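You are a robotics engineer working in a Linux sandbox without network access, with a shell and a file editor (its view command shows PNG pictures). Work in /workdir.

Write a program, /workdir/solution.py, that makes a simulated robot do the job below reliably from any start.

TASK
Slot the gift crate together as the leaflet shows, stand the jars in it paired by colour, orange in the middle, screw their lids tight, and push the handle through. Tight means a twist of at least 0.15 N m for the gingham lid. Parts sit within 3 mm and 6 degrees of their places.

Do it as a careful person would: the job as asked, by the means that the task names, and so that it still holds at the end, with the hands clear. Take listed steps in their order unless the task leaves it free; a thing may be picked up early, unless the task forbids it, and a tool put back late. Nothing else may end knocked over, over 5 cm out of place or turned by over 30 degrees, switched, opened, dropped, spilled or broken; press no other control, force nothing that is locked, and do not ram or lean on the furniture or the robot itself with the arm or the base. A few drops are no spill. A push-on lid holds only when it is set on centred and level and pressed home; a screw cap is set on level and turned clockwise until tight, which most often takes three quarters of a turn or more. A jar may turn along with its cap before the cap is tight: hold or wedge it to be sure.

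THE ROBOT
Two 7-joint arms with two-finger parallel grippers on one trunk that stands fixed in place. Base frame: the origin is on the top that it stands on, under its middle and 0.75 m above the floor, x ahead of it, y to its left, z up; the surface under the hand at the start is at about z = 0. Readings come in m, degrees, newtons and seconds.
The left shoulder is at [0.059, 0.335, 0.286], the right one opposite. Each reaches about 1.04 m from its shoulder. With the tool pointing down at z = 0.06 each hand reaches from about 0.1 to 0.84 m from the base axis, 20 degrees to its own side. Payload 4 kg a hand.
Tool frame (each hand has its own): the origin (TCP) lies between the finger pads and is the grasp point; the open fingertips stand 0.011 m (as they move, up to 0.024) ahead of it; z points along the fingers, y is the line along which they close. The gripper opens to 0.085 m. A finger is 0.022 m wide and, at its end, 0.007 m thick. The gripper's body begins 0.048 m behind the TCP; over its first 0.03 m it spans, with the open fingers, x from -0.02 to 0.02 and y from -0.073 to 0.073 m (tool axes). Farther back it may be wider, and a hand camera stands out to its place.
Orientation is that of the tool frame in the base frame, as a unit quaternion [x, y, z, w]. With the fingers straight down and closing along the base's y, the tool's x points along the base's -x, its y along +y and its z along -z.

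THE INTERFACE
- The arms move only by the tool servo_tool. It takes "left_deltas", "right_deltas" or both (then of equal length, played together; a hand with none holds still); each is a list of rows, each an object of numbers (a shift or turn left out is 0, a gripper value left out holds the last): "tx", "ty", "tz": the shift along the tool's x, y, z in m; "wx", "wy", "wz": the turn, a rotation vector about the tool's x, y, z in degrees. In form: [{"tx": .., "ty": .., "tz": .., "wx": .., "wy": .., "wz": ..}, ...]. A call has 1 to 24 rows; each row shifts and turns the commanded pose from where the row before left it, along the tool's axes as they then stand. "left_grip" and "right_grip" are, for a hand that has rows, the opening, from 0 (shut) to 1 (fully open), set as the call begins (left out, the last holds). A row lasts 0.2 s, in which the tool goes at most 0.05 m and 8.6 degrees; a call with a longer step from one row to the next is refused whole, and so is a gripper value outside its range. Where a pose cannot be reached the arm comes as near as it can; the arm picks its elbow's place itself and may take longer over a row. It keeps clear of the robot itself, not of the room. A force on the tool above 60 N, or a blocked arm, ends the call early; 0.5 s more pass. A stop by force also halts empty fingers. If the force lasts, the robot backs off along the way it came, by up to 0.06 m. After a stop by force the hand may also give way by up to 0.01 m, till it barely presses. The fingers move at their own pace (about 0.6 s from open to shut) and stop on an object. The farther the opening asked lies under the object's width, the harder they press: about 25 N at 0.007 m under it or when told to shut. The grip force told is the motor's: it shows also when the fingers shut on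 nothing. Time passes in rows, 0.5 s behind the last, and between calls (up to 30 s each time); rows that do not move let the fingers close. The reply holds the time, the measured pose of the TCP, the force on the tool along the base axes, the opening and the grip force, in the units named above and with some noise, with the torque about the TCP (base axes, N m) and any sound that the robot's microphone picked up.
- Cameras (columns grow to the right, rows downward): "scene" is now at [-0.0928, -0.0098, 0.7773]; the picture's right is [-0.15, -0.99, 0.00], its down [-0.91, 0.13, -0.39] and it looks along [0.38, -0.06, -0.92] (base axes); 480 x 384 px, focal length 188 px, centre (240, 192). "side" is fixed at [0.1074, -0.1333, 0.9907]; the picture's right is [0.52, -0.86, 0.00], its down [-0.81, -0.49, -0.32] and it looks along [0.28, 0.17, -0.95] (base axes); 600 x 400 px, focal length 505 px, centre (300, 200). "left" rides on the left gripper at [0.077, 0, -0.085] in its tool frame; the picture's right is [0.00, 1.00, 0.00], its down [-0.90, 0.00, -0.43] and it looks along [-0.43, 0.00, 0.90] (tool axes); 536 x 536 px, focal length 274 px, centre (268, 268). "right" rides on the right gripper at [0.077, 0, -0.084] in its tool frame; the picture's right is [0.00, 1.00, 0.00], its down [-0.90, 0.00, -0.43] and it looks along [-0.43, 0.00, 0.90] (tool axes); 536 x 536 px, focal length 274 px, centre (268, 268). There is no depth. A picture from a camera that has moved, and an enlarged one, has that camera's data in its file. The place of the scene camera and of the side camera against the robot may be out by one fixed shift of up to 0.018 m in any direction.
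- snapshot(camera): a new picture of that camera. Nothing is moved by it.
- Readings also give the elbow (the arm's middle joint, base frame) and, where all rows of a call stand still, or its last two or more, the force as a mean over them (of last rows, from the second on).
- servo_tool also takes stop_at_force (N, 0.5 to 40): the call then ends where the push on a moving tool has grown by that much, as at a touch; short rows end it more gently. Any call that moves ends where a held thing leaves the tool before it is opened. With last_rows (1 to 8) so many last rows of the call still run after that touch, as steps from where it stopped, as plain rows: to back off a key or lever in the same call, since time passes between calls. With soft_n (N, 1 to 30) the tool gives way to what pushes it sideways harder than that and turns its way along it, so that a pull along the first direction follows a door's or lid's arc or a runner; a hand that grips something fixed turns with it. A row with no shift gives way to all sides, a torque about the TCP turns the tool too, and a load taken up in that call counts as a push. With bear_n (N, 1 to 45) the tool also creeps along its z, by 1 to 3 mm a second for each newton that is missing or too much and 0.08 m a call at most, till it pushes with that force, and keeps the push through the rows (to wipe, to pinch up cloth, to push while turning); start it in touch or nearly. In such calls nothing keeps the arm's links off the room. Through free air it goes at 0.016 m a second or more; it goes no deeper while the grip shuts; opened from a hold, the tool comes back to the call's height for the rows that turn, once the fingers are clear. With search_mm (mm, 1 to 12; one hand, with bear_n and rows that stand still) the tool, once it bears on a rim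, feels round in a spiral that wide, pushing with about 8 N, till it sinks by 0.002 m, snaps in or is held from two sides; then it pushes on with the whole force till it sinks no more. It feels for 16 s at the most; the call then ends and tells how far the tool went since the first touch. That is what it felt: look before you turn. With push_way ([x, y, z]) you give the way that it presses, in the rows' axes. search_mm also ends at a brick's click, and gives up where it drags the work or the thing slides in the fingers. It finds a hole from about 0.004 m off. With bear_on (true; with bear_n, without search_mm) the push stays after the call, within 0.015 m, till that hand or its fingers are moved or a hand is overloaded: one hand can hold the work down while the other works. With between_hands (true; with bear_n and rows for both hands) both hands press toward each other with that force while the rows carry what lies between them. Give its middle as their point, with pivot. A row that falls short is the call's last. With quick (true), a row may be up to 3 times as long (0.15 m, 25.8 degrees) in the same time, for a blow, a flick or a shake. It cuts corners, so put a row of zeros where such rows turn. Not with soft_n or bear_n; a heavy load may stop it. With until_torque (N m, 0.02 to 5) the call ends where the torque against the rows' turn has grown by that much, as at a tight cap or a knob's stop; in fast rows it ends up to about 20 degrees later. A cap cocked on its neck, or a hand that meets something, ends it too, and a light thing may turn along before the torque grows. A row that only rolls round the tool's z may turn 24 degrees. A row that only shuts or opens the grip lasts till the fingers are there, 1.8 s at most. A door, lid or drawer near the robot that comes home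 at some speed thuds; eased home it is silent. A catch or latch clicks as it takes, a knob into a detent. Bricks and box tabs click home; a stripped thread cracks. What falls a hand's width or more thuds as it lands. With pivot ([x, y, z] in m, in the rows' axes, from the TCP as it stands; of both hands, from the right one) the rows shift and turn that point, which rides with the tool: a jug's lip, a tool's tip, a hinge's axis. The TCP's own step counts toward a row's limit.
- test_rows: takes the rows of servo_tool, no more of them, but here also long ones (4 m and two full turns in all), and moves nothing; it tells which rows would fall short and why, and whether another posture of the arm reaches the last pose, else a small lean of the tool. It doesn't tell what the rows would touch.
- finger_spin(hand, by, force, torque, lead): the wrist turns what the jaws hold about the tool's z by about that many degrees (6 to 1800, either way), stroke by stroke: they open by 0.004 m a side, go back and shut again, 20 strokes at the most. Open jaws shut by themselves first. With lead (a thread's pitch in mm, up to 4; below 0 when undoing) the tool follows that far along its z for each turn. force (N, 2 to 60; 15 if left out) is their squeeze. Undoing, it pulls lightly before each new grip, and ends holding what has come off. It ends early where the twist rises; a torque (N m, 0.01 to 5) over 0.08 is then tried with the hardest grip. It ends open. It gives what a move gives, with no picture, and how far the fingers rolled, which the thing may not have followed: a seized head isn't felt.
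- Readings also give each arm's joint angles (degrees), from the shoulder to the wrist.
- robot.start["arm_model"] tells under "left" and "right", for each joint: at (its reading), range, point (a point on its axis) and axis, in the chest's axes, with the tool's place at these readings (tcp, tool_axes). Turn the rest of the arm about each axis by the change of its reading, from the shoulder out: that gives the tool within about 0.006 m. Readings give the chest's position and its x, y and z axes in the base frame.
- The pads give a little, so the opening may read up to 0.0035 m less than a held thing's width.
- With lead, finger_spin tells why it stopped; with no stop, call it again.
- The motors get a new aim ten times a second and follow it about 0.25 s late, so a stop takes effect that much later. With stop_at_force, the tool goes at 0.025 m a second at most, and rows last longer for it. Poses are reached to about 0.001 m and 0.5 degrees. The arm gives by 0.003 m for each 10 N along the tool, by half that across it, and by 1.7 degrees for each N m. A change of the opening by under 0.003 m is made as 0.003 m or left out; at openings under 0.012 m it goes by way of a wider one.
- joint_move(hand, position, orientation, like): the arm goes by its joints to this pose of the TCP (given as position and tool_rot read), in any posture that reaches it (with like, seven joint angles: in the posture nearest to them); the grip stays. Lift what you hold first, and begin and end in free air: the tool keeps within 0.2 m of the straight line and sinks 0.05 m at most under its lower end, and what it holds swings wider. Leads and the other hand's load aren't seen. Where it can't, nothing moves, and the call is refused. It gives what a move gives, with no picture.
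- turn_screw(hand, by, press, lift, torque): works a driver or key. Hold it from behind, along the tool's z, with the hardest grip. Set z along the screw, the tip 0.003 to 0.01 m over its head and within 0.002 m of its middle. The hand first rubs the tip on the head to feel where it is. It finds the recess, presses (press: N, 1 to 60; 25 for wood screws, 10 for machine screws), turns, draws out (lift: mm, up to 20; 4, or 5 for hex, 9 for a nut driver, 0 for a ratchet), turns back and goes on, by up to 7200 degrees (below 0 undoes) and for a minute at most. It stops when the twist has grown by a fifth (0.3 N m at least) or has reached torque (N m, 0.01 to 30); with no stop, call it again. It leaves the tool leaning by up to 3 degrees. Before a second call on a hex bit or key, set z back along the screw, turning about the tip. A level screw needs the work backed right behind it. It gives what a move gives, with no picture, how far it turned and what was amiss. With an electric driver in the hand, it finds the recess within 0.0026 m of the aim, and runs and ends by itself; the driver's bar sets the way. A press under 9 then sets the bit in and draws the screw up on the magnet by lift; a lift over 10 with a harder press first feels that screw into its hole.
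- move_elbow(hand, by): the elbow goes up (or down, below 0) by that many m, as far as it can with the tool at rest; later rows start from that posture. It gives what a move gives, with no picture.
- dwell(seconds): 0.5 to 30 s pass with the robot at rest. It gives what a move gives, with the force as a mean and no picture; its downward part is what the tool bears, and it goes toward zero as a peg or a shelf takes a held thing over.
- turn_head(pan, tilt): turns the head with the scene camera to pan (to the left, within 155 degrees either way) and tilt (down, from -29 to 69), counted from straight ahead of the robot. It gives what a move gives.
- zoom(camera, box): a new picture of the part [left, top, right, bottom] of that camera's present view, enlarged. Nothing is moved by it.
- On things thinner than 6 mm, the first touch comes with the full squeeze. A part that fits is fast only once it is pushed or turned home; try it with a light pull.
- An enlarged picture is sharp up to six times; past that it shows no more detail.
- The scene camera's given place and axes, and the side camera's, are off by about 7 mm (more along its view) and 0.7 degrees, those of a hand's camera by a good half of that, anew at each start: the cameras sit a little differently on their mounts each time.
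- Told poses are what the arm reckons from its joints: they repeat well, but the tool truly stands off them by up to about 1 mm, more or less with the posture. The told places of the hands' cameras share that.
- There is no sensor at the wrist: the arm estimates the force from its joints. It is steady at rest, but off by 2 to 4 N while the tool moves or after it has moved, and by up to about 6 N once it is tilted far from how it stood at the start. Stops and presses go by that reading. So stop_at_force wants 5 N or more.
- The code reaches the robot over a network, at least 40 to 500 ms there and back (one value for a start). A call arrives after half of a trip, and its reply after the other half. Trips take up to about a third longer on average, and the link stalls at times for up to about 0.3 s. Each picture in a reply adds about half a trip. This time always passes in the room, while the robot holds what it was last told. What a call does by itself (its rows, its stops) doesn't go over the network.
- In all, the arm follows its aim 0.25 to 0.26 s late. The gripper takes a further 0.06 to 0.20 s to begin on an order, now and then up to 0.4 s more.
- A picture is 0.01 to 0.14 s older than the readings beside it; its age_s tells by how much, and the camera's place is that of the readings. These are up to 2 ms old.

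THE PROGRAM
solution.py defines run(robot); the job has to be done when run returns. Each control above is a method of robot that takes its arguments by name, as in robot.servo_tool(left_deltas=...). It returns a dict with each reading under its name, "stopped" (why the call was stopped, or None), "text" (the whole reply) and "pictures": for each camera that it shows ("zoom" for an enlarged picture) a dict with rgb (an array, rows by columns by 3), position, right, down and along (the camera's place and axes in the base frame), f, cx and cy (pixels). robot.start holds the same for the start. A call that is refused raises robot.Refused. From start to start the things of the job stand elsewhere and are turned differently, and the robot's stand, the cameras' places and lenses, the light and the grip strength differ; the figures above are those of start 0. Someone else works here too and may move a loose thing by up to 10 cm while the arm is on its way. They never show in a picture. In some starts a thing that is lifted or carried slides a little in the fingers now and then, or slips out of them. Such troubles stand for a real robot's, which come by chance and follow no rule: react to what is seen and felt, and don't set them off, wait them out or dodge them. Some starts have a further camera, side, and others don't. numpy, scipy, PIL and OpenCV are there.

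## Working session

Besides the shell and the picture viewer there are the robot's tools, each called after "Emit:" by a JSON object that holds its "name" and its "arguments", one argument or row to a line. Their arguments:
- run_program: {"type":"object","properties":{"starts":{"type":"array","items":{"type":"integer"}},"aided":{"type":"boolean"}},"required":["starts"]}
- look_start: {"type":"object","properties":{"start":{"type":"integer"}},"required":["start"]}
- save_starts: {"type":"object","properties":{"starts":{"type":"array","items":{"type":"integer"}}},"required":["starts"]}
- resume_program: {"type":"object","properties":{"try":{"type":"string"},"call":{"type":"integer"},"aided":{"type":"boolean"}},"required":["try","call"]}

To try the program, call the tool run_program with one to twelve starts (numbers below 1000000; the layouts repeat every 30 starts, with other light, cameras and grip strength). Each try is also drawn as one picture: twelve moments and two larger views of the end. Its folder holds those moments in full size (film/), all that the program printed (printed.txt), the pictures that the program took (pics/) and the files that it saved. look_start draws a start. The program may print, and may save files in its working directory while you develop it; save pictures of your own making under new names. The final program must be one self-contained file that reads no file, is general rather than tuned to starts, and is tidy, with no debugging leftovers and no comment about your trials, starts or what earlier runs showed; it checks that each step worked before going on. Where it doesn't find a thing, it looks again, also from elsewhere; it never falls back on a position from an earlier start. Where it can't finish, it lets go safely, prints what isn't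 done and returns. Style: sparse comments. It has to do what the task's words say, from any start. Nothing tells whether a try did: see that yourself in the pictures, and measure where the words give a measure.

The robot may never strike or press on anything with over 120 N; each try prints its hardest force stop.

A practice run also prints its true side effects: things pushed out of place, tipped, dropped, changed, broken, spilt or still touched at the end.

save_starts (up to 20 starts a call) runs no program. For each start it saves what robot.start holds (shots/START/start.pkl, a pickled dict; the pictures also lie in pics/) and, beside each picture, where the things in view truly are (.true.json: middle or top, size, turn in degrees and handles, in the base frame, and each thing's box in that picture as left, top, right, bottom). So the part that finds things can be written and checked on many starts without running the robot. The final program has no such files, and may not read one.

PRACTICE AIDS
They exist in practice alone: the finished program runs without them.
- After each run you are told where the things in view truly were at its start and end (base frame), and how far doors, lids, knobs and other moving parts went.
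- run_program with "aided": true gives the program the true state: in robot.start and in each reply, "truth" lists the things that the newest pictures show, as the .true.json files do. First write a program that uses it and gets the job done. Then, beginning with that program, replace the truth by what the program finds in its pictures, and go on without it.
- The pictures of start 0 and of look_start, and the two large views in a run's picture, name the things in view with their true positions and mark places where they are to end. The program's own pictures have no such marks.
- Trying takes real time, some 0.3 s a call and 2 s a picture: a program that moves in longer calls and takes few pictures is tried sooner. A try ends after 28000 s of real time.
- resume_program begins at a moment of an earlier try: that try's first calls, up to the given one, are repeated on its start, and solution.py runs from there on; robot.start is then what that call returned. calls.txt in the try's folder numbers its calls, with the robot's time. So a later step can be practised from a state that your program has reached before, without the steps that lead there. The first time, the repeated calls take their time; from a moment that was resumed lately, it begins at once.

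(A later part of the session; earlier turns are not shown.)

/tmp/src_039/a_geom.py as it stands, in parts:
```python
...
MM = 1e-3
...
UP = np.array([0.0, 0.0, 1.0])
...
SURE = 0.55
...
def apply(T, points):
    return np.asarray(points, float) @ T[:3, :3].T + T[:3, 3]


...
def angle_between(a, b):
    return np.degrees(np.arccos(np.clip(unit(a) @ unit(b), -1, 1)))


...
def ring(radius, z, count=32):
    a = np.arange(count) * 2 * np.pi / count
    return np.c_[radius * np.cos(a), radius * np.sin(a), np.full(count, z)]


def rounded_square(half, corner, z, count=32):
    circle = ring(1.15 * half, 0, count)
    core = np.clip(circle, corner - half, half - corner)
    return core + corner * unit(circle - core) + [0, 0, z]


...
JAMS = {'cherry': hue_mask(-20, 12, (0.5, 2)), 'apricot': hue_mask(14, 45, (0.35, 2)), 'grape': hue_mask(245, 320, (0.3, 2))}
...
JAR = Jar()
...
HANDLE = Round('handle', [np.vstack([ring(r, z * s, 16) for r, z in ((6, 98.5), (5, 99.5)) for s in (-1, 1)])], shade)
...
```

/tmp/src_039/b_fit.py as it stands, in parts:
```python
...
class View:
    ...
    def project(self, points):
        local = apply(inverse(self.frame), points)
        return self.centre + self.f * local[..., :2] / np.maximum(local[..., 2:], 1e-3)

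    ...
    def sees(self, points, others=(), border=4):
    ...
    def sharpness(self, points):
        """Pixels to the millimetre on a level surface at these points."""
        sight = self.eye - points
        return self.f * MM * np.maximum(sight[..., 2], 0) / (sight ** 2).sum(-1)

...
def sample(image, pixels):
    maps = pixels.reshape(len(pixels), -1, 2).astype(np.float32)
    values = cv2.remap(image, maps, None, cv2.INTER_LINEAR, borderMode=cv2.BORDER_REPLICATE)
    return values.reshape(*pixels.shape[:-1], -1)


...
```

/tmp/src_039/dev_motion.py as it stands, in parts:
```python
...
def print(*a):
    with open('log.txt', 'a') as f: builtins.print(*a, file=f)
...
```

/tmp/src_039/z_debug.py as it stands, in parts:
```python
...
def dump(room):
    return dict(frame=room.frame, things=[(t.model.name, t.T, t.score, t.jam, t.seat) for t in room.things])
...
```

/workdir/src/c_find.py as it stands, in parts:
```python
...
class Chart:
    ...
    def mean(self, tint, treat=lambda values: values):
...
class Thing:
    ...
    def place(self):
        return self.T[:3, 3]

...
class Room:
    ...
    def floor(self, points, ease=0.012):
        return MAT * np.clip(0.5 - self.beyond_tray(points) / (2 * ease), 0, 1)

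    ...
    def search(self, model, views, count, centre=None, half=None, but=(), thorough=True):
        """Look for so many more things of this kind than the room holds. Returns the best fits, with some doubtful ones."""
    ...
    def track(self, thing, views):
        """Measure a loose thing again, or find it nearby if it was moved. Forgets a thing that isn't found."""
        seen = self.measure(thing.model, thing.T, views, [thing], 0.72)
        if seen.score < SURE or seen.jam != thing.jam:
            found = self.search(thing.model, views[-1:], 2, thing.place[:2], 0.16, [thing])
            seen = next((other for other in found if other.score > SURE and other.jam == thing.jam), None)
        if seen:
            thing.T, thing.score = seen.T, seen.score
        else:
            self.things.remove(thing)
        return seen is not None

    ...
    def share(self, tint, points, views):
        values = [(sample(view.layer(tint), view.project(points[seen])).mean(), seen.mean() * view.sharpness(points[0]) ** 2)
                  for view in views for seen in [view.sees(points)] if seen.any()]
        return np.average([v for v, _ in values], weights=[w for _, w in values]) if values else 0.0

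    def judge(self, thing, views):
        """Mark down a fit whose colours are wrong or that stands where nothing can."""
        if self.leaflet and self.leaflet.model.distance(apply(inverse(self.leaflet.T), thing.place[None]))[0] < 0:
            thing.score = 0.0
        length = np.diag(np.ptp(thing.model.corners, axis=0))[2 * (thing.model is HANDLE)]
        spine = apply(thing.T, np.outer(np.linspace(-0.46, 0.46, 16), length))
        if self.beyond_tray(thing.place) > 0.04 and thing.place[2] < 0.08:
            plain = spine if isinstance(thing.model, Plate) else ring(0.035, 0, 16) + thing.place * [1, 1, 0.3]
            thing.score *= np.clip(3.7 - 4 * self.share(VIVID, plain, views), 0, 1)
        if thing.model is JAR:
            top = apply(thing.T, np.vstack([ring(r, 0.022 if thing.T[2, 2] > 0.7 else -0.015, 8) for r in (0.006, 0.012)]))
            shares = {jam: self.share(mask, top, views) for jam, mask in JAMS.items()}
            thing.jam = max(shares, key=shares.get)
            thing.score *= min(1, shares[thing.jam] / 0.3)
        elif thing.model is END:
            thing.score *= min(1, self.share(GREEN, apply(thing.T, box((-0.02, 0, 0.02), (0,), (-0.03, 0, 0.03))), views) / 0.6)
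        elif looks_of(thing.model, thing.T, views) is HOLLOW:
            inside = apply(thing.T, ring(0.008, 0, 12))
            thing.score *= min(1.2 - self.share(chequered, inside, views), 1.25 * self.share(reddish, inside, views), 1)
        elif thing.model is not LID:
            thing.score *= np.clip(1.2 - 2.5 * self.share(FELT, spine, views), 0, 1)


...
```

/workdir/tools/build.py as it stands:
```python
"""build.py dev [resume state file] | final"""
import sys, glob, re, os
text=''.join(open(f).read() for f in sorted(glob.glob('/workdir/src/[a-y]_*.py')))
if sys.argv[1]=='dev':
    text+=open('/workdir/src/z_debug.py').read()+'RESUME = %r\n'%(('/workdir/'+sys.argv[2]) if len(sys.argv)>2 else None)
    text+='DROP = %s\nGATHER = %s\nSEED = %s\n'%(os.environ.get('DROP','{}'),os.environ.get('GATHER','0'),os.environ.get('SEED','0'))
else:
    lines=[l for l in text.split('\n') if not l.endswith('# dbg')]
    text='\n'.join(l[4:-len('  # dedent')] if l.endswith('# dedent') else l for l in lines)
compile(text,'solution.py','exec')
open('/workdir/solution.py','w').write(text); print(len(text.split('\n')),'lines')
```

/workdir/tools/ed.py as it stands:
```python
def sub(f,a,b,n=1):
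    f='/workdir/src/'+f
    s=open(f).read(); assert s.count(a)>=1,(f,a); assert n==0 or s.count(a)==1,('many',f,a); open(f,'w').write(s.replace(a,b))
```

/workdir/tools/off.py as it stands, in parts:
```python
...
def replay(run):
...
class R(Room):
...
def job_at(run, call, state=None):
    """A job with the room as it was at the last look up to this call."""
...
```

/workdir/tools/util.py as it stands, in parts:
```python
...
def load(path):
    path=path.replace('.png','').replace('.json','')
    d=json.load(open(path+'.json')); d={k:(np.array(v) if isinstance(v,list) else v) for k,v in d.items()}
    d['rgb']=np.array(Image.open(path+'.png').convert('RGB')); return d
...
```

View /workdir/v/m.png

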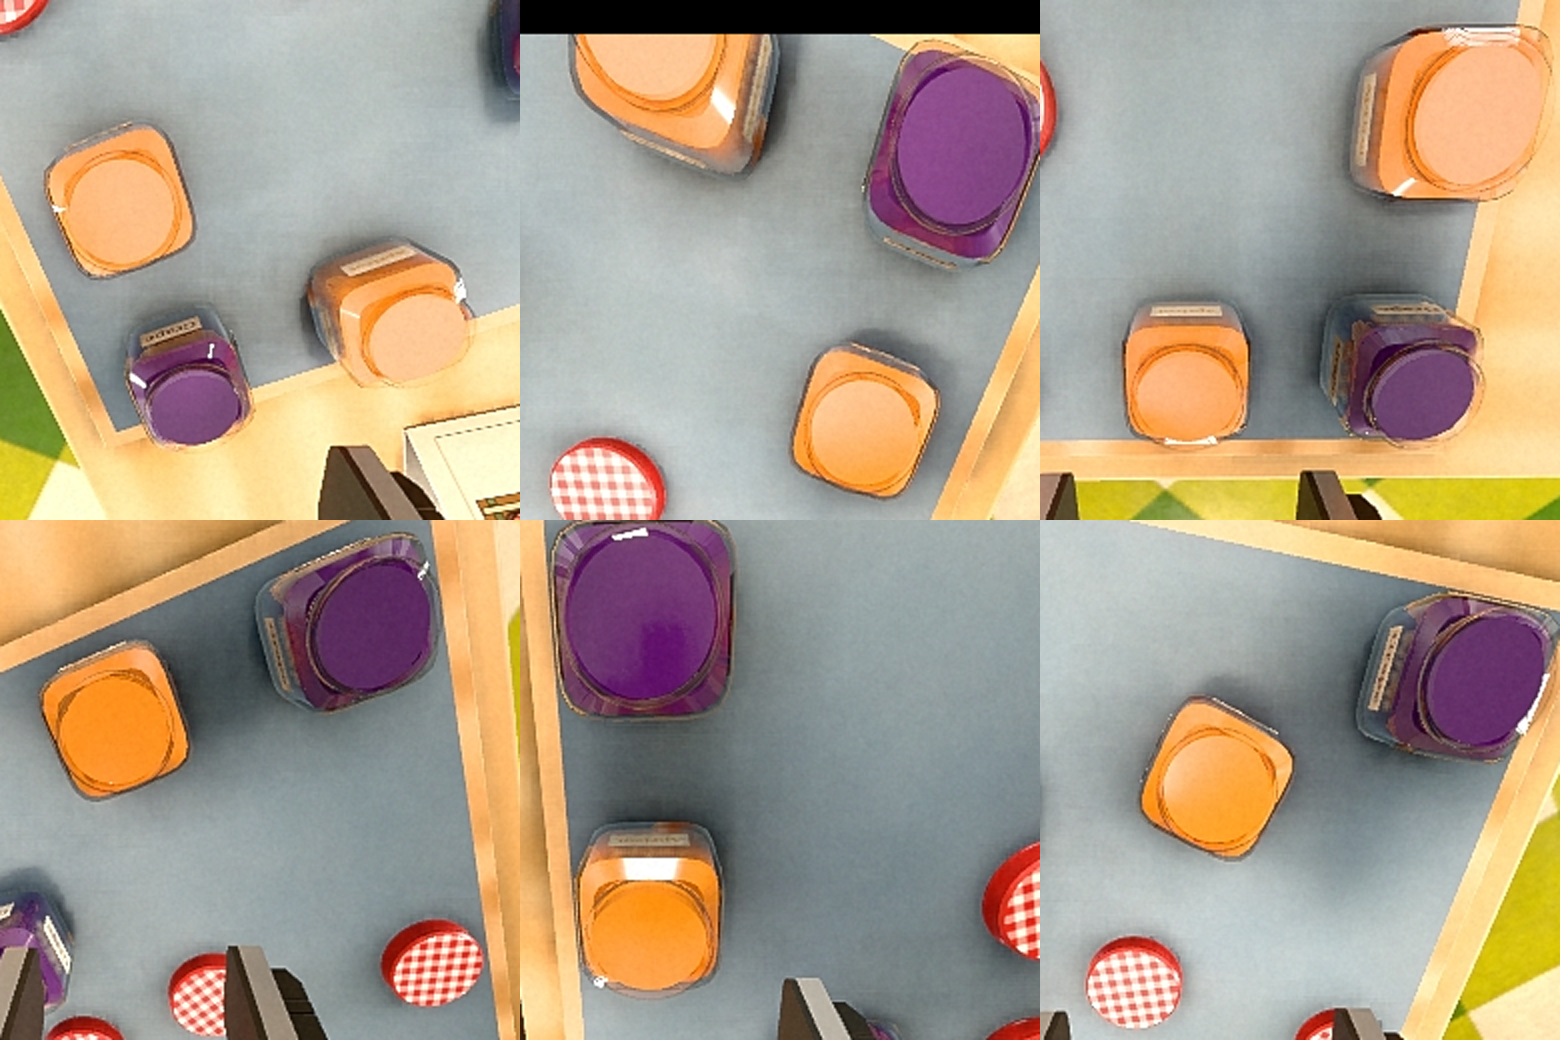

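```bash
cd /workdir && cat > tools/t3.py <<'EOF'
from off import *
import sys,glob
res=[]
top=np.vstack([ring(r,0.022,8) for r in (0.006,0.012)])
sh=rounded_square(19,6,10)*MM
for run in sorted(glob.glob('runs/039_*')+glob.glob('runs/040_*')+glob.glob('runs/037_*'))[int(sys.argv[1])::2]:
    vs=replay(run)
    first=next(v for v in vs if v.info['things'])
    jars=[(T,jam) for n,T,s,jam,seat in first.info['things']['things'] if n=='jar' and s>0.7]
    for v in vs:
        if v.info['things']:
            now=[(T,jam) for n,T,s,jam,seat in v.info['things']['things'] if n=='jar' and s>0.7 and seat is None and T[2,3]<0.04]
            room=R(v.info['things'])
        else: now=jars; room=R(first.info['things'])
        hsv=None
        for T,jam in now:
            if v.info['held'] or T[2,2]<0.9: continue
            oth=[(t.model,t.T) for t in room.things if np.linalg.norm(t.place-T[:3,3])>0.01]
            if not v.sees(apply(T,np.vstack([top,sh])),oth).all() or v.sharpness(T[:3,3])<0.6: continue
            res.append((run[-3:],v.call,jam,v.mount.gain.copy(),sample(cv2.GaussianBlur(v.rgb.astype(np.float32),(0,0),0.8),v.project(apply(T,top))),sample(cv2.GaussianBlur(v.rgb.astype(np.float32),(0,0),0.8),v.project(apply(T,sh))),T[:3,3]))
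pickle.dump(res,open('/tmp/jam%s.pkl'%sys.argv[1],'wb'))
EOF
export OMP_NUM_THREADS=1; (python3 tools/t3.py 0 & python3 tools/t3.py 1; wait) 2>&1 | tail; cat > /tmp/an.py <<'EOF'
import pickle,numpy as np,cv2,collections
res=sum((pickle.load(open(f'/tmp/jam{k}.pkl','rb')) for k in (0,1)),[])
print(len(res))
J={'cherry':(-20,12,0.5),'apricot':(14,45,0.35),'grape':(245,320,0.3)}
def shares(rgb,J):
    h,s,v=cv2.cvtColor(np.float32(rgb[None]/255),cv2.COLOR_RGB2HSV)[0].T
    return {j:(((h-lo)%360<=hi-lo)&(s>=sm)&(v>0.1)).mean() for j,(lo,hi,sm) in J.items()}
def gained(x,g,clip):
    y=x*g
    if clip: 
        w=np.clip((x.max(1,keepdims=True)-235)/15,0,1); y=y*(1-w)+x*w
    return y
for name,clip,both in (('now',0,0),('clip',1,0),('both',0,1),('both+clip',1,1)):
    bad=collections.Counter(); wrong=[]
    for s,c,jam,g,a,b,p in res:
        A=shares(gained(a,g,clip),J); B=shares(gained(b,g,clip),J)
        S={j:max(A[j],B[j]*both) if both else A[j] for j in J}
        best=max(S,key=S.get)
        if best!=jam or S[jam]<0.25: bad[jam,s]+=1
        if best!=jam and S[best]>0.2: wrong.append((s,c,jam,best))
    print(name,sum(bad.values()),dict(bad),wrong[:12])
EOF
python3 /tmp/an.py
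```

```text
2442
now 69 {('grape', '120'): 1, ('cherry', '122'): 1, ('cherry', '124'): 1, ('grape', '126'): 1, ('grape', '128'): 1, ('cherry', '131'): 1, ('grape', '131'): 1, ('grape', '130'): 1, ('cherry', '134'): 2, ('grape', '134'): 2, ('grape', '136'): 1, ('cherry', '136'): 1, ('grape', '138'): 1, ('apricot', '140'): 1, ('grape', '140'): 1, ('grape', '144'): 2, ('cherry', '146'): 1, ('grape', '146'): 2, ('apricot', '146'): 1, ('grape', '148'): 1, ('apricot', '148'): 1, ('grape', '150'): 1, ('grape', '153'): 1, ('apricot', '153'): 2, ('grape', '162'): 1, ('grape', '123'): 1, ('grape', '125'): 3, ('apricot', '125'): 1, ('cherry', '127'): 1, ('grape', '127'): 1, ('cherry', '129'): 2, ('grape', '133'): 1, ('grape', '132'): 1, ('grape', '135'): 1, ('cherry', '137'): 1, ('grape', '137'): 2, ('grape', '139'): 1, ('apricot', '139'): 1, ('grape', '141'): 1, ('grape', '143'): 1, ('grape', '145'): 1, ('grape', '147'): 1, ('cherry', '155'): 1, ('grape', '155'): 2, ('apricot', '155'): 11, ('grape', '163'): 3, ('apricot', '163'): 1} []
clip 52 {('grape', '120'): 1, ('grape', '126'): 1, ('grape', '128'): 1, ('cherry', '131'): 1, ('grape', '131'): 1, ('grape', '130'): 1, ('cherry', '134'): 2, ('grape', '134'): 2, ('grape', '136'): 1, ('cherry', '136'): 1, ('grape', '138'): 1, ('apricot', '140'): 1, ('grape', '140'): 1, ('grape', '144'): 2, ('cherry', '146'): 1, ('grape', '146'): 2, ('grape', '148'): 1, ('grape', '150'): 1, ('grape', '153'): 1, ('apricot', '153'): 2, ('grape', '162'): 1, ('grape', '123'): 1, ('grape', '125'): 3, ('apricot', '125'): 1, ('cherry', '127'): 1, ('grape', '127'): 1, ('cherry', '129'): 2, ('grape', '133'): 1, ('grape', '132'): 1, ('grape', '135'): 1, ('grape', '137'): 2, ('grape', '139'): 1, ('apricot', '139'): 1, ('grape', '141'): 1, ('grape', '143'): 1,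 ('grape', '145'): 1, ('grape', '147'): 1, ('grape', '155'): 2, ('grape', '163'): 3, ('apricot', '163'): 1} []
both 4 {('apricot', '140'): 1, ('grape', '144'): 1, ('apricot', '153'): 2} []
both+clip 4 {('apricot', '140'): 1, ('grape', '144'): 1, ('apricot', '153'): 2} []
```

```bash
cd /workdir && cat > tools/e1.py <<'EOF'
from ed import sub
sub('c_find.py', """            top = apply(thing.T, np.vstack([ring(r, 0.022 if thing.T[2, 2] > 0.7 else -0.015, 8) for r in (0.006, 0.012)]))
            shares = {jam: self.share(mask, top, views) for jam, mask in JAMS.items()}
""", """            top = np.vstack([ring(r, 0.022 if thing.T[2, 2] > 0.7 else -0.015, 8) for r in (0.006, 0.012)])
            faces = [top, rounded_square(19, 6, 10) * MM] if thing.T[2, 2] > 0.7 else [top]
            shares = {jam: max(self.share(mask, apply(thing.T, face), views) for face in faces) for jam, mask in JAMS.items()}
""")
sub('c_find.py', """        if seen.score < SURE or seen.jam != thing.jam:
""", """        if thing.model is JAR and seen.score < 0.7:
            seen = max([seen, *self.search(JAR, views, 1, thing.place[:2], 0.04, [thing])], key=lambda other: other.score)
        if seen.score < SURE or seen.jam != thing.jam:
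""")
EOF
cd tools && python3 e1.py && cd .. && python3 tools/build.py dev && cat > tools/t3.py <<'EOF'
from off import *
run='runs/040_start155'
for calls,p in (((338,),[0.437,-0.33,0.035]),((382,),[0.51,-0.25,0.03]),((382,385),[0.51,-0.25,0.03])):
    job,vs=job_at(run,calls[-1])
    th=min(job.room.things,key=lambda t:np.linalg.norm(t.place-p)); print(th.model.name,th.jam,th.place,angle_between(th.T[:3,2],UP))
    t=time.time();ok=job.room.track(th,[v for v in vs if v.call in calls]); print(ok,th.score,th.place,angle_between(th.T[:3,2],UP),time.time()-t)
EOF
python3 tools/t3.py; cat src/e_plan.py
```

```text
2667 lines
jar apricot [ 0.437  -0.3297  0.035 ] 0.0
True 0.917662632790592 [ 0.4372 -0.3295  0.035 ] 0.0 0.17613983154296875
jar apricot [ 0.5102 -0.2525  0.035 ] 180.0
True 0.8883590706633147 [ 0.5139 -0.2501  0.0238] 177.83805128360603 0.40767478942871094
jar apricot [ 0.5139 -0.2501  0.0238] 177.83805128360603
True 0.8548430919820432 [ 0.5136 -0.2495  0.0223] 178.67402049310223 0.08174300193786621


# ---------------------------------------------------------------- grasps

class Grasp:
    """The tool's pose G in a thing's frame, the width held, and the opening to come in with. A final one can seat the thing."""

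    def __init__(self, G, width, play, cost, final):
        self.G, self.width, self.cost, self.final = G, width, cost, final
        self.entry, self.release = width + play, max(width + min(play, 6 * MM), 0.016)


def pinches(point, closing, approach, width, play, cost, leans=(0,), final=True):
    """Grasps whose fingertips reach a point; when they lean, their leading corner does. Sizes in mm."""
    for lean in leans:
        z = spin(np.multiply(closing, np.radians(lean))) @ approach
        for y in (np.array(closing), np.negative(closing)):
            x = np.cross(y, z)
            origin = np.multiply(point, MM) - z * tip_reach(width * MM) - x * 0.011 * np.sign(round(x @ approach, 6))
            yield Grasp(pose(origin, np.c_[x, y, z]), width * MM, play * MM, cost + (lean / 20) ** 2, final)


def plate_grasps(plate):
    half, top = plate.length / 2 / MM, plate.height / 2 / MM
    depth = min(26, 2 * top - 16)
    for x in np.arange(-(half // 7) + 2, half // 7 - 1) * 7:
        for way in (1, -1):
            pad = np.array([(x + a, 0, way * (top - b)) for a in range(-10, 11, 2) for b in np.linspace(1, depth, 7)]) * MM
            cover = np.mean(plate.distance(pad) < 0)
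            if cover > 0.55:
                cost = (x / 30) ** 2 + 6 * (1 - cover)
                yield from pinches((x, 0, way * (top - depth)), (0, 1, 0), (0, 0, -way), 8, 14, cost, (0, -12, 12, -24, 24))
                yield from pinches((x, 0, way * (top - depth)), (0, 1, 0), (0, 0, -way), 8, 8, cost + 4)
            if top < 35 and abs(x) < 50:
                for play, cost in ((12, 0), (6, 3)):
                    yield from pinches((x, -2.3 * way, 0), (0, 0, 1), (0, -way, 0), 2 * top, play, cost + (x / 40) ** 2, (0, -20, 20, -35, 35))
    for way in (1, -1):
        if plate is END:
            yield from pinches((0, -2.3 * way, -63.5), (1, 0, 0), (0, -way, 0), 40, 12, 4, (0,))
            for x in (-65, 65):
                yield from pinches((x, -2.3 * way, -33), (0, 0, 1), (0, -way, 0), 38, 10, 2, (0, 20 * way * np.sign(x)))
        for x, z, width in {SHORT: [(27.75, -1, 46.5), (-27.75, -1, 46.5)],
                            LONG: [(55.75, 1, 46.5), (-55.75, 1, 46.5), (0, 1, 47)]}.get(plate, ()):
            yield from pinches((x, -0.8 * way, z * 8.7), (1, 0, 0), (0, -way, 0), width, 2.6, 12, (35 * way * z,))


def handle_grasps():
    for depth, cost in ((9, 0), (4.3, 2)):
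        for z in (-94.5, 94.5):
            yield from pinches((-depth, 0, z), (0, 1, 0), (-1, 0, 0), 12, 14, cost)
        for z, roll in product(range(-90, 91, 15), (0, -20, 20)):
            R = rot('z', roll)
            yield from pinches(R @ (-depth, 0, z), R[:, 1], -R[:, 0], 12, 9, cost + (z / 40) ** 2 + (roll / 14) ** 2, final=False)


def jar_grasps():
    for play, cost in ((14, 0), (7, 3)):
        for closing in ring(1, 0, 24)[:12]:
            yield from pinches((0, 0, 16.5), closing, -UP, 36, play, cost)
            for lean in (9, 18, 27, 38, 50):
                yield from pinches((0, 0, 16.5 - min(lean / 9, 2)), closing, -UP, 36, play, cost + 6, (-lean, lean))
        for closing, angle, reach in product(np.eye(3)[:2], range(0, 360, 15), (6, -8)):
            approach = spin(closing * np.radians(angle)) @ UP
            yield from pinches(reach * approach - 9 * UP, closing, approach, 44, play, cost + 8 - reach / 3, final=False)


def lid_grasps():
    for (play, cost), closing, way in product(((14, 0), (7, 3)), ring(1, 0, 24)[:12], (1, -1)):
        yield from pinches((0, 0, 0.5 * way), closing, -UP * way, 42, play, cost, final=way > 0)
        for lean in (9, 18, 27, 38, 50):
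            yield from pinches(UP * way * (0.5 - min(lean / 6, 4.5)), closing, -UP * way, 42, play, cost + 6, (-lean, lean), way > 0)
        yield from pinches(closing * way * 9, UP, -closing * way, 11, play, cost + 10, final=False)


@lru_cache(None)
def grasps(model):
    return list(plate_grasps(model) if isinstance(model, Plate) else {HANDLE: handle_grasps, JAR: jar_grasps, LID: lid_grasps}[model]())


class Planner:
    """Chooses arms and grasps for taking a thing and bringing it to one of its goal poses."""

    def __init__(self, room, thing, goals, views=(), failures=(), before=None, steepest=None):
        self.room, self.thing, self.goals, self.views, self.failures = room, thing, goals, views, failures
        self.obstacles = room.fixtures + [other for other in room.things if other is not thing]
        self.before, self.known, self.steepest = before, {}, steepest or (24 if thing.model is JAR else 35)

    def effort(self, arm, tool, steepest=60):
        if angle_between(tool[:3, 2], -UP) > steepest:
            return np.inf
        stance = arm.stance_for(tool)
        if not arm.reaches(stance, 0):
            return np.inf
        failed = sum(17 * close_to(where, tool, 0.012, 25) + 3 * close_to(where, tool, 0.05, 181) for who, where in self.failures if who is arm)
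        return ((angle_between(tool[:3, 2], -UP) / 14) ** 2 + 4 * max(0, 1 - arm.yaw_room(stance) / 30)
                + 15 * max(0, -arm.side * stance[1]) + 8 * (not arm.reaches(stance, 0.008)) + failed)

    def crowding(self, tool, *openings):
        key = (*(tool[:3].ravel() * 3000).round(), *openings)
            self.known[key] = 0.0
            for other in self.obstacles:
                room = min(gap(hand(opening), tool, other.model, other.T, 8 * MM) for opening in openings)
                self.known[key] += (4 - room / (2 * MM)) ** 2 if room > 0.3 * MM else np.inf
                if np.isinf(self.known[key]):
                    break

    def blindness(self, arm, goal, G):
        """A cost for setting a lid on where one of the crate's ends hides it from the hand's camera."""
        ends = [(END, other.T) for other in self.obstacles if other.model is END and self.thing.model is LID]
        return 10 * hidden(apply(goal, ring(0.01, 0.005, 6)), apply(goal @ G, arm.camera[:3, 3]), ends).mean()

    def taking(self, arm, grasp, exact):
        tool = self.thing.T @ grasp.G
        cost = grasp.cost + self.effort(arm, tool)
        if self.before:
            cost += 6 * (arm is not self.before[0]) + 2 * (not close_to(tool, self.before[1], 1, 9))
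        if exact and cost < np.inf:
            tips = box((-0.012, 0, 0.012), np.outer((-1, 1), grasp.entry / 2 + np.array([0, 0.004, 0.009])).ravel(),
                       [tip_reach(grasp.width) - 0.003])
            cost += self.crowding(tool, grasp.entry, grasp.width) + 40 * self.room.unswept(apply(tool, tips), self.views)
        return cost

    def placing(self, arm, G, opening, exact=True):
        """The cost of the best goal for a hand at G, and that goal."""
        best = np.inf, None
        for goal in self.goals:
            cost = self.effort(arm, goal @ G, self.steepest)
            if exact and cost < best[0]:
                cost += self.crowding(goal @ G, opening) + self.blindness(arm, goal, G)
            if cost < best[0]:
                best = cost, goal
        return best

    def seating(self, arm, grasp, exact):
        if (arm, grasp, exact) not in self.known:
            self.known[arm, grasp, exact] = self.placing(arm, grasp.G, grasp.release, exact)[0] if grasp.final else np.inf
        return self.known[arm, grasp, exact]

    def goal(self, arm):
        """The best goal for the thing as the hand now holds it, or None."""
        return self.placing(arm, inverse(arm.in_hand), arm.grasp.release)[1] if arm.grasp.final else None

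    def partner(self, arm, grasp, G, banned=()):
        """The best grasp for the other hand to take over with, while this one holds the thing at G."""
        def cost(second, exact):
            spread = angle_between(G[:3, 2], second.G[:3, 2])
            if spread < 65 or any(close_to(second.G, other.G, 0.01, 20) for other in banned):
                return np.inf
            total = second.cost + 6 * (spread > 135) + self.seating(arm.other, second, False)
            if exact and total < np.inf:
                room = gap(hand(grasp.entry), G, hand(second.entry), second.G, 0.02)
                if room < 7 * MM:
                    return np.inf
                total += (10 - room / (2 * MM)) ** 2 / 4 + self.seating(arm.other, second, True) - self.seating(arm.other, second, False)
            return total
        return cheapest([second for second in grasps(self.thing.model) if second.final and second.G[2, 2] < -0.9], cost, 30)

    def choose(self, arms):
        """An arm and a grasp to take the thing with: straight to its goal, else by a change of hands, else to set it down."""
        def direct(option, exact):
            cost = self.taking(*option, exact) if option[1].final else np.inf
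            return cost + self.seating(*option, exact) if cost < np.inf else cost

        def handed(option, exact):
            cost = self.taking(*option, exact)
            return cost + self.partner(*option, option[1].G)[0] if exact and cost < np.inf else cost

        def moved(option, exact):
            return self.taking(*option, exact) + 15 * (self.thing.model in (JAR, LID) and option[1].G[2, 2] > -0.6)

        options = [(arm, grasp) for arm in arms for grasp in grasps(self.thing.model)]
        if self.room.threaded(self.thing):
            outer = apply(inverse(self.thing.T), self.room.frame[:3, 3] + UP * 0.12)[2]
            options = [(arm, grasp) for arm, grasp in options if grasp.final and grasp.G[2, 3] * outer < 0]
        for cost, most in ((direct, 200), (handed, 25), (moved, 50)):
            if cost is not handed or self.thing.model is not HANDLE and (self.thing.T[2, 2] < 0.7 or isinstance(self.thing.model, Plate)):
                total, option = cheapest(options, cost, most)
                if option:
                    trace('plan', cost.__name__, self.thing.model.name, total, option[0].name, option[0].stance_for(self.thing.T @ option[1].G), option[1].entry)  # dbg
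                    return option
        raise Trouble(f'the {self.thing.model.name} is out of the fingers\' reach')


def cheapest(options, cost, most=200):
    """The option of least exact cost. The rough cost is never more than the exact one."""
    best, tested = (np.inf, None), 0
    for rough, option in sorted(((cost(option, False), option) for option in options), key=lambda entry: entry[0]):
        if rough >= best[0] or tested >= most:
            break
        exact = cost(option, True)
        tested += exact < np.inf
        if exact < best[0]:
            best = exact, option
    return best
```

```bash
cd /workdir && cat > tools/e1.py <<'EOF'
from ed import sub
sub('c_find.py', """        if thing.model is JAR and seen.score < 0.7:
            seen = max([seen, *self.search(JAR, views, 1, thing.place[:2], 0.04, [thing])], key=lambda other: other.score)
""", """        if thing.model is JAR and (seen.score < 0.7 or seen.T[2, 2] < -0.7):
            # An upright jar's shoulder can pass for the foot of one that stands on its head.
            seen = max([seen, *self.search(JAR, views, 1, thing.place[:2], 0.04, [thing])], key=lambda jar: jar.score + jar.T[2, 2] / 20)
""")
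sub('c_find.py', """        length = np.diag(np.ptp(thing.model.corners, axis=0))[2 * (thing.model is HANDLE)]
""", """        corners = apply(thing.T, thing.model.corners)
        thing.score *= np.clip((corners[:, 2] - self.floor(corners)).min() / 0.012 + 1.6, 0.3, 1)
        length = np.diag(np.ptp(thing.model.corners, axis=0))[2 * (thing.model is HANDLE)]
""")
EOF
cd tools && python3 e1.py && cd .. && python3 tools/build.py dev && python3 tools/t3.py; sed -n '/def beyond_tray/,/def others/p;/^class Rummage/,/^class Room/p;/def rummage/,/def track/p' src/c_find.py; cat tools/stock.py | head -40
```

```text
2670 lines
jar apricot [ 0.437  -0.3297  0.035 ] 0.0
True 0.917662632790592 [ 0.4372 -0.3295  0.035 ] 0.0 0.19121074676513672
jar apricot [ 0.5102 -0.2525  0.035 ] 180.0
True 0.8082394452827567 [ 0.5134 -0.2497  0.035 ] 0.0 1.1145544052124023
jar apricot [ 0.5139 -0.2501  0.0238] 177.83805128360603
True 0.7732990926671681 [ 0.5134 -0.2498  0.035 ] 0.0 0.8697285652160645
class Rummage:
    """A search for a thing that may lie any way round, by the edges that the known things do not explain."""

    def __init__(self, room, views, centre, half, known):
        self.room, self.views, self.centre, self.half, self.known = room, views, centre, half, known
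        self.free, self.grain = {}, {}
        for view in views:
            self.free[view] = view.uncovered.copy()
            for thing in known:
                points, halves = thing.model.edges(view, thing.T)[:2]
                seen = view.sees(points, room.nearby(thing.model, thing.T, [thing]))
                ends = view.project(points[seen, None] + halves[seen, None] * [[-1.5], [1.5]])
                cv2.polylines(self.free[view], list(ends.round().astype(np.int32)), False, 0, 3)
            self.grain[view] = cv2.GaussianBlur(doubled(view.layer(shade)) * self.free[view][..., None], (0, 0), 1.5)

    def along(self, view, points, ways):
        """How strongly the picture has edges through these points that run these ways."""
        pixels = view.project(points)
        u, v = np.moveaxis(unit(view.project(points + ways) - pixels), -1, 0)
        grain = sample(self.grain[view], pixels)
        return grain[..., 0] * (u * u - v * v) - grain[..., 1] * 2 * u * v

    def is_open(self, points, margin):
        """True for points in the search area that belong to no known thing."""
        free = (np.abs(points[:, :2] - self.centre) < self.half).all(1)
        for thing in self.known + self.room.fixtures[2:]:
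            free &= thing.model.distance(apply(inverse(thing.T), points)) > margin
        return free

    def lines(self, longest, count):
        """Straight edges in space: each line of a picture is raised to where the other pictures show it too."""
        levels, found = np.arange(0, 0.13, 2.5 * MM)[:, None], []
        pairs, parts = np.indices((len(levels),) * 2).reshape(2, -1), np.linspace(0.05, 0.95, 7)[:, None]
        for view in self.views:
            for channel in (0, 2):
                segments = cv2.createLineSegmentDetector().detect(np.ascontiguousarray(view.rgb[..., channel]))[0]
                for ends in [] if segments is None else segments.reshape(-1, 2, 2):
                    a, b = (view.on_level(np.tile(end, (len(levels), 1)), levels) for end in ends)
                    if (not 0.014 < np.linalg.norm(a[8] - b[8]) < 1.2 * longest or (np.abs(a[8] + b[8] - 2 * np.r_[self.centre, 0]) > 2 * self.half).any()
                            or sample(self.free[view], ends[0] + parts * (ends[1] - ends[0])).mean() < 0.5):
                        continue
                    a, b = a[pairs[0]], b[pairs[1]]
                    gentle = np.abs(unit(b - a)[:, 2]) < 0.7
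                    a, b = a[gentle, None], b[gentle, None]
                    merit = np.mean([self.along(other, a + parts * (b - a), unit(b - a) * MM).mean(1) for other in self.views if other is not view], 0)
                    k = np.argmax(merit)
                    found.append((merit[k] * np.linalg.norm(b[k] - a[k]) ** 0.3, a[k, 0], b[k, 0], view))
        kept = []
        for _, a, b, view in sorted(found, key=lambda entry: -entry[0]):
            middle, way, points = (a + b) / 2, unit(b - a), a + parts * (b - a)
            on_rim = (np.abs(self.room.beyond_tray(points) + 3 * MM) < 8 * MM).all() and middle[2] < 0.02
            if len(kept) < count and not on_rim and self.is_open(points, 1 * MM).mean() > 0.5 and not any(
                    np.linalg.norm(np.cross(points - m, w), axis=1).max() < 3 * MM and abs((middle - m) @ w) < 0.04 for m, w, _ in kept):
                kept.append((middle, way, view))
        return kept

    def by_lines(self, model):
        """Turns of the model, each with the shifts that lay one of its edges on a line."""
        axes = {HANDLE: [UP], END: unit(np.array([(1, 0, 0), (-34.2, 0, 55), (34.2, 0, -55)]))}.get(model, [np.eye(3)[0]])
        rolls = {END: 60, HANDLE: 1}.get(model, 30)
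        for (middle, way, view), axis, roll in product(self.lines(0.03 if model is JAR else 2 * model.reach, 12 if model is END else 24), axes, range(rolls)):
            T = pose(middle, spin(way * 2 * np.pi * roll / rolls) @ swing(axis, way))
            points, halves = model.edges(view, T)[:2]
            parallel = np.abs(unit(halves) @ way) > 0.995
            if parallel.any():
                yield T, middle - np.vstack([points[parallel] + halves[parallel] * part for part in (-0.7, 0.7)])

    def by_colour(self):
        """Turns of a lid, each with shifts, round the places that look red from all sides."""
        span = np.arange(-self.half, self.half, 4 * MM)
        grid = np.stack(np.meshgrid(span + self.centre[0], span + self.centre[1], np.arange(0.008, 0.1, 0.006)), -1)
        red, places = 0, []
        for view in self.views:
            mask = view.layer(reddish)[..., 0] * view.uncovered
            for thing in self.known:
                if thing.model is LID or thing.jam == 'cherry':
                    cv2.fillConvexPoly(mask, cv2.convexHull(view.project(apply(thing.T, thing.model.corners)).astype(np.int32)), 0.1)
            red = red + np.sqrt(np.abs(sample(cv2.GaussianBlur(mask, (0, 0), 9), view.project(grid))[..., 0]))
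        for _ in range(4):
            places.append(grid.reshape(-1, 3)[red.argmax()])
            red[np.linalg.norm((grid - places[-1]) * [1, 1, 0.7], axis=-1) < 0.02] = 0
        axes = [rot('z', yaw) @ rot('y', tilt) for tilt in range(0, 181, 15) for yaw in np.arange(0, 360, 360 / (1 + int(23 * np.sin(np.radians(tilt)))))]
        return ((pose(place, R), box(*[np.arange(-9, 10, 3) * MM] * 3)) for place in places for R in axes)

    def guesses(self, model, count):
        ranked = []
        for T, shifts in self.by_colour() if model is LID else self.by_lines(model):
            shifts = shifts[shifts[:, 2] + apply(T, model.corners)[:, 2].min() > -4 * MM]
            if len(shifts):
                edges = [(view, *looks_of(model, T, [view]).edges(view, T)[:2]) for view in best_views(self.views, T[None, :3, 3], 4)]
                merit = np.hstack([self.along(view, points[::2] + shifts[:, None], halves[::2]) for view, points, halves in edges]).mean(1)
                ranked.append((merit.max(), shifted(T, shifts[merit.argmax()])))
        kept = []
        for merit, T in sorted(ranked, key=lambda entry: -entry[0]):
            if len(kept) < count and not any(map(Thing(model, T).overlaps, self.known)) and not any(
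                    close_to(T @ pose(R=turn), other, 5 * MM, 20) for other in kept for turn in model.turns):
                kept.append(T)
        return kept


class Room:
    def beyond_tray(self, points):
        local = (points[..., :2] - self.tray[:2, 3]) @ self.tray[:2, :2]
        return (np.abs(local) - self.tray_half).max(-1)

    def floor(self, points, ease=0.012):
        return MAT * np.clip(0.5 - self.beyond_tray(points) / (2 * ease), 0, 1)

    def over_base(self, thing):
        return BASE.distance(apply(inverse(self.things[0].T), [[*thing.place[:2], MAT + 6 * MM]]))[0] < 0

    def threaded(self, thing):
        """True for a handle that passes through a hole."""
        holes = [apply(end.T, END.hole) for end in self.things if end.model is END and end.seat is not None]
        return thing.model is HANDLE and HANDLE.distance(apply(inverse(thing.T), holes)).min() < -1 * MM

    def others(self, *but):
    def rummage(self, model, views, centre, half=0.2):
        """The best fits for a thing that may have tumbled near a place."""
        guesses = Rummage(self, views, centre[:2], half, self.things).guesses(model, 14)
        found = distinct([self.measure(model, T, views, count=7) for T in guesses], self.things, 0.25, 4)
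        return distinct([self.measure(model, thing.T, views, (), 0.72, 7) for thing in found], self.things, 0.3, 4)

    def track(self, thing, views):
"""stock.py run... : take_stock on the survey views of a run"""
from off import *
S.trace=lambda *a: None
for run in sys.argv[1:]:
    s=int(run.split('start')[1]); t0=time.time()
    if '012' in run:
        views,room=det.setup(run)
    else:
        st=pickle.load(open(run+'/state0.pkl','rb')); views=[v for v in replay(run) if v.call<=st['calls']]
        room=R(st['room'],run+'/state0.pkl'); room.things=room.things[:1]
    rb=Rb(); rb.start=pickle.load(open('shots/0/start.pkl','rb')); job=Job(rb); job.room=room
    doubts=job.take_stock(views); tr=truth(s); out=[]
    for th in room.things[1:]:
        if th.model is not LID:
            d=min(np.linalg.norm(x['centre']-th.place) for x in tr if th.model.name in x['name'])
            if d>0.004 or th.score<0.7: out.append('%s %s %.2f d%.0f'%(th.model.name,th.place.round(3),th.score,d*1000))
    print('==',run,len(room.things)-1,out,'doubts',[(t.model.name,t.place.round(3),round(float(t.score),2)) for t in doubts],'%.0fs'%(time.time()-t0))
```

```bash
cd /workdir && export OMP_NUM_THREADS=1; R=($(ls -d runs/039_* runs/040_*)); (python3 tools/stock.py ${R[@]:0:12} > /tmp/a0 & python3 tools/stock.py ${R[@]:12} > /tmp/a1; wait) 2>&1 | tail -5; cat /tmp/a0 /tmp/a1 | cut -c1-220
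```

```text
== runs/039_start130 20 [] doubts [('side', array([0.38 , 0.295, 0.028]), 0.43), ('handle', array([0.381, 0.295, 0.019]), 0.66), ('jar', array([ 0.232, -0.293,  0.026]), 0.53)] 35s
== runs/039_start132 20 [] doubts [('jar', array([ 0.194, -0.103,  0.019]), 0.32)] 35s
== runs/039_start134 20 [] doubts [('jar', array([ 0.185, -0.297,  0.035]), 0.31)] 32s
== runs/039_start135 20 [] doubts [('handle', array([0.265, 0.269, 0.021]), 0.49), ('short divider', array([ 0.54 , -0.334,  0.024]), 0.38), ('jar', array([ 0.197, -0.095,  0.026]), 0.45)] 30s
== runs/039_start136 20 [] doubts [('side', array([0.5  , 0.27 , 0.028]), 0.45), ('handle', array([0.474, 0.286, 0.025]), 0.47), ('long divider', array([0.663, 0.292, 0.015]), 0.32), ('jar', array([ 0.186, -0.11 ,  0.026
== runs/039_start137 20 [] doubts [('long divider', array([0.66 , 0.287, 0.013]), 0.32)] 34s
== runs/039_start138 20 [] doubts [('long divider', array([0.639, 0.255, 0.019]), 0.38), ('short divider', array([ 0.54 , -0.323,  0.028]), 0.32)] 34s
== runs/039_start139 20 [] doubts [('short divider', array([0.64 , 0.265, 0.02 ]), 0.39)] 35s
== runs/039_start140 20 [] doubts [('long divider', array([ 0.567, -0.075,  0.014]), 0.34), ('short divider', array([0.645, 0.264, 0.015]), 0.38), ('jar', array([0.685, 0.298, 0.026]), 0.39)] 32s
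== runs/039_start141 20 [] doubts [('side', array([0.442, 0.268, 0.027]), 0.34), ('handle', array([0.447, 0.254, 0.026]), 0.53), ('long divider', array([0.517, 0.127, 0.024]), 0.54), ('short divider', array([0.3  , 0.237
== runs/039_start142 19 [] doubts [('handle', array([0.249, 0.27 , 0.019]), 0.64)] 30s
== runs/039_start143 20 [] doubts [('long divider', array([0.639, 0.253, 0.015]), 0.41)] 28s
== runs/040_start144 20 [] doubts [('long divider', array([0.65 , 0.254, 0.015]), 0.31), ('short divider', array([ 0.544, -0.31 ,  0.023]), 0.46)] 32s
== runs/040_start145 20 [] doubts [('long divider', array([0.639, 0.255, 0.015]), 0.39)] 28s
== runs/040_start146 20 [] doubts [('long divider', array([0.639, 0.257, 0.019]), 0.45)] 32s
== runs/040_start147 20 [] doubts [('long divider', array([ 0.566, -0.111,  0.016]), 0.31), ('short divider', array([0.3  , 0.236, 0.023]), 0.56), ('jar', array([ 0.221, -0.287,  0.029]), 0.47)] 30s
== runs/040_start148 20 [] doubts [('side', array([ 0.545, -0.285,  0.023]), 0.41), ('handle', array([ 0.257, -0.277,  0.016]), 0.67)] 35s
== runs/040_start149 20 [] doubts [('long divider', array([0.639, 0.251, 0.018]), 0.38), ('short divider', array([0.644, 0.265, 0.015]), 0.42), ('jar', array([0.685, 0.305, 0.026]), 0.45)] 32s
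== runs/040_start150 20 [] doubts [('short divider', array([0.3  , 0.235, 0.025]), 0.55), ('short divider', array([0.256, 0.312, 0.018]), 0.32), ('jar', array([ 0.209, -0.112,  0.026]), 0.41)] 40s
== runs/040_start151 20 [] doubts [('jar', array([ 0.205, -0.084,  0.026]), 0.39)] 35s
== runs/040_start153 20 [] doubts [] 29s
== runs/040_start155 20 [] doubts [('short divider', array([0.651, 0.27 , 0.015]), 0.31), ('jar', array([ 0.62 , -0.093,  0.03 ]), 0.3)] 35s
== runs/040_start162 20 [] doubts [('long divider', array([0.645, 0.254, 0.015]), 0.37), ('short divider', array([ 0.199, -0.191,  0.004]), 0.45), ('jar', array([ 0.197, -0.103,  0.026]), 0.49)] 35s
== runs/040_start163 20 [] doubts [('long divider', array([0.642, 0.254, 0.023]), 0.4), ('short divider', array([0.64 , 0.266, 0.021]), 0.37)] 33s
```

```bash
cd /workdir && cp -r src /tmp/src_041 && DROP="dict(jar=0.3,lid=0.35,handle=0.6,side=0.2,end=0.2,**{'long divider':0.2,'short divider':0.2})" SEED=5 python3 tools/build.py dev && tail -4 solution.py
```

```text
2670 lines
RESUME = None
DROP = dict(jar=0.3,lid=0.35,handle=0.6,side=0.2,end=0.2,**{'long divider':0.2,'short divider':0.2})
GATHER = 0
SEED = 5
```

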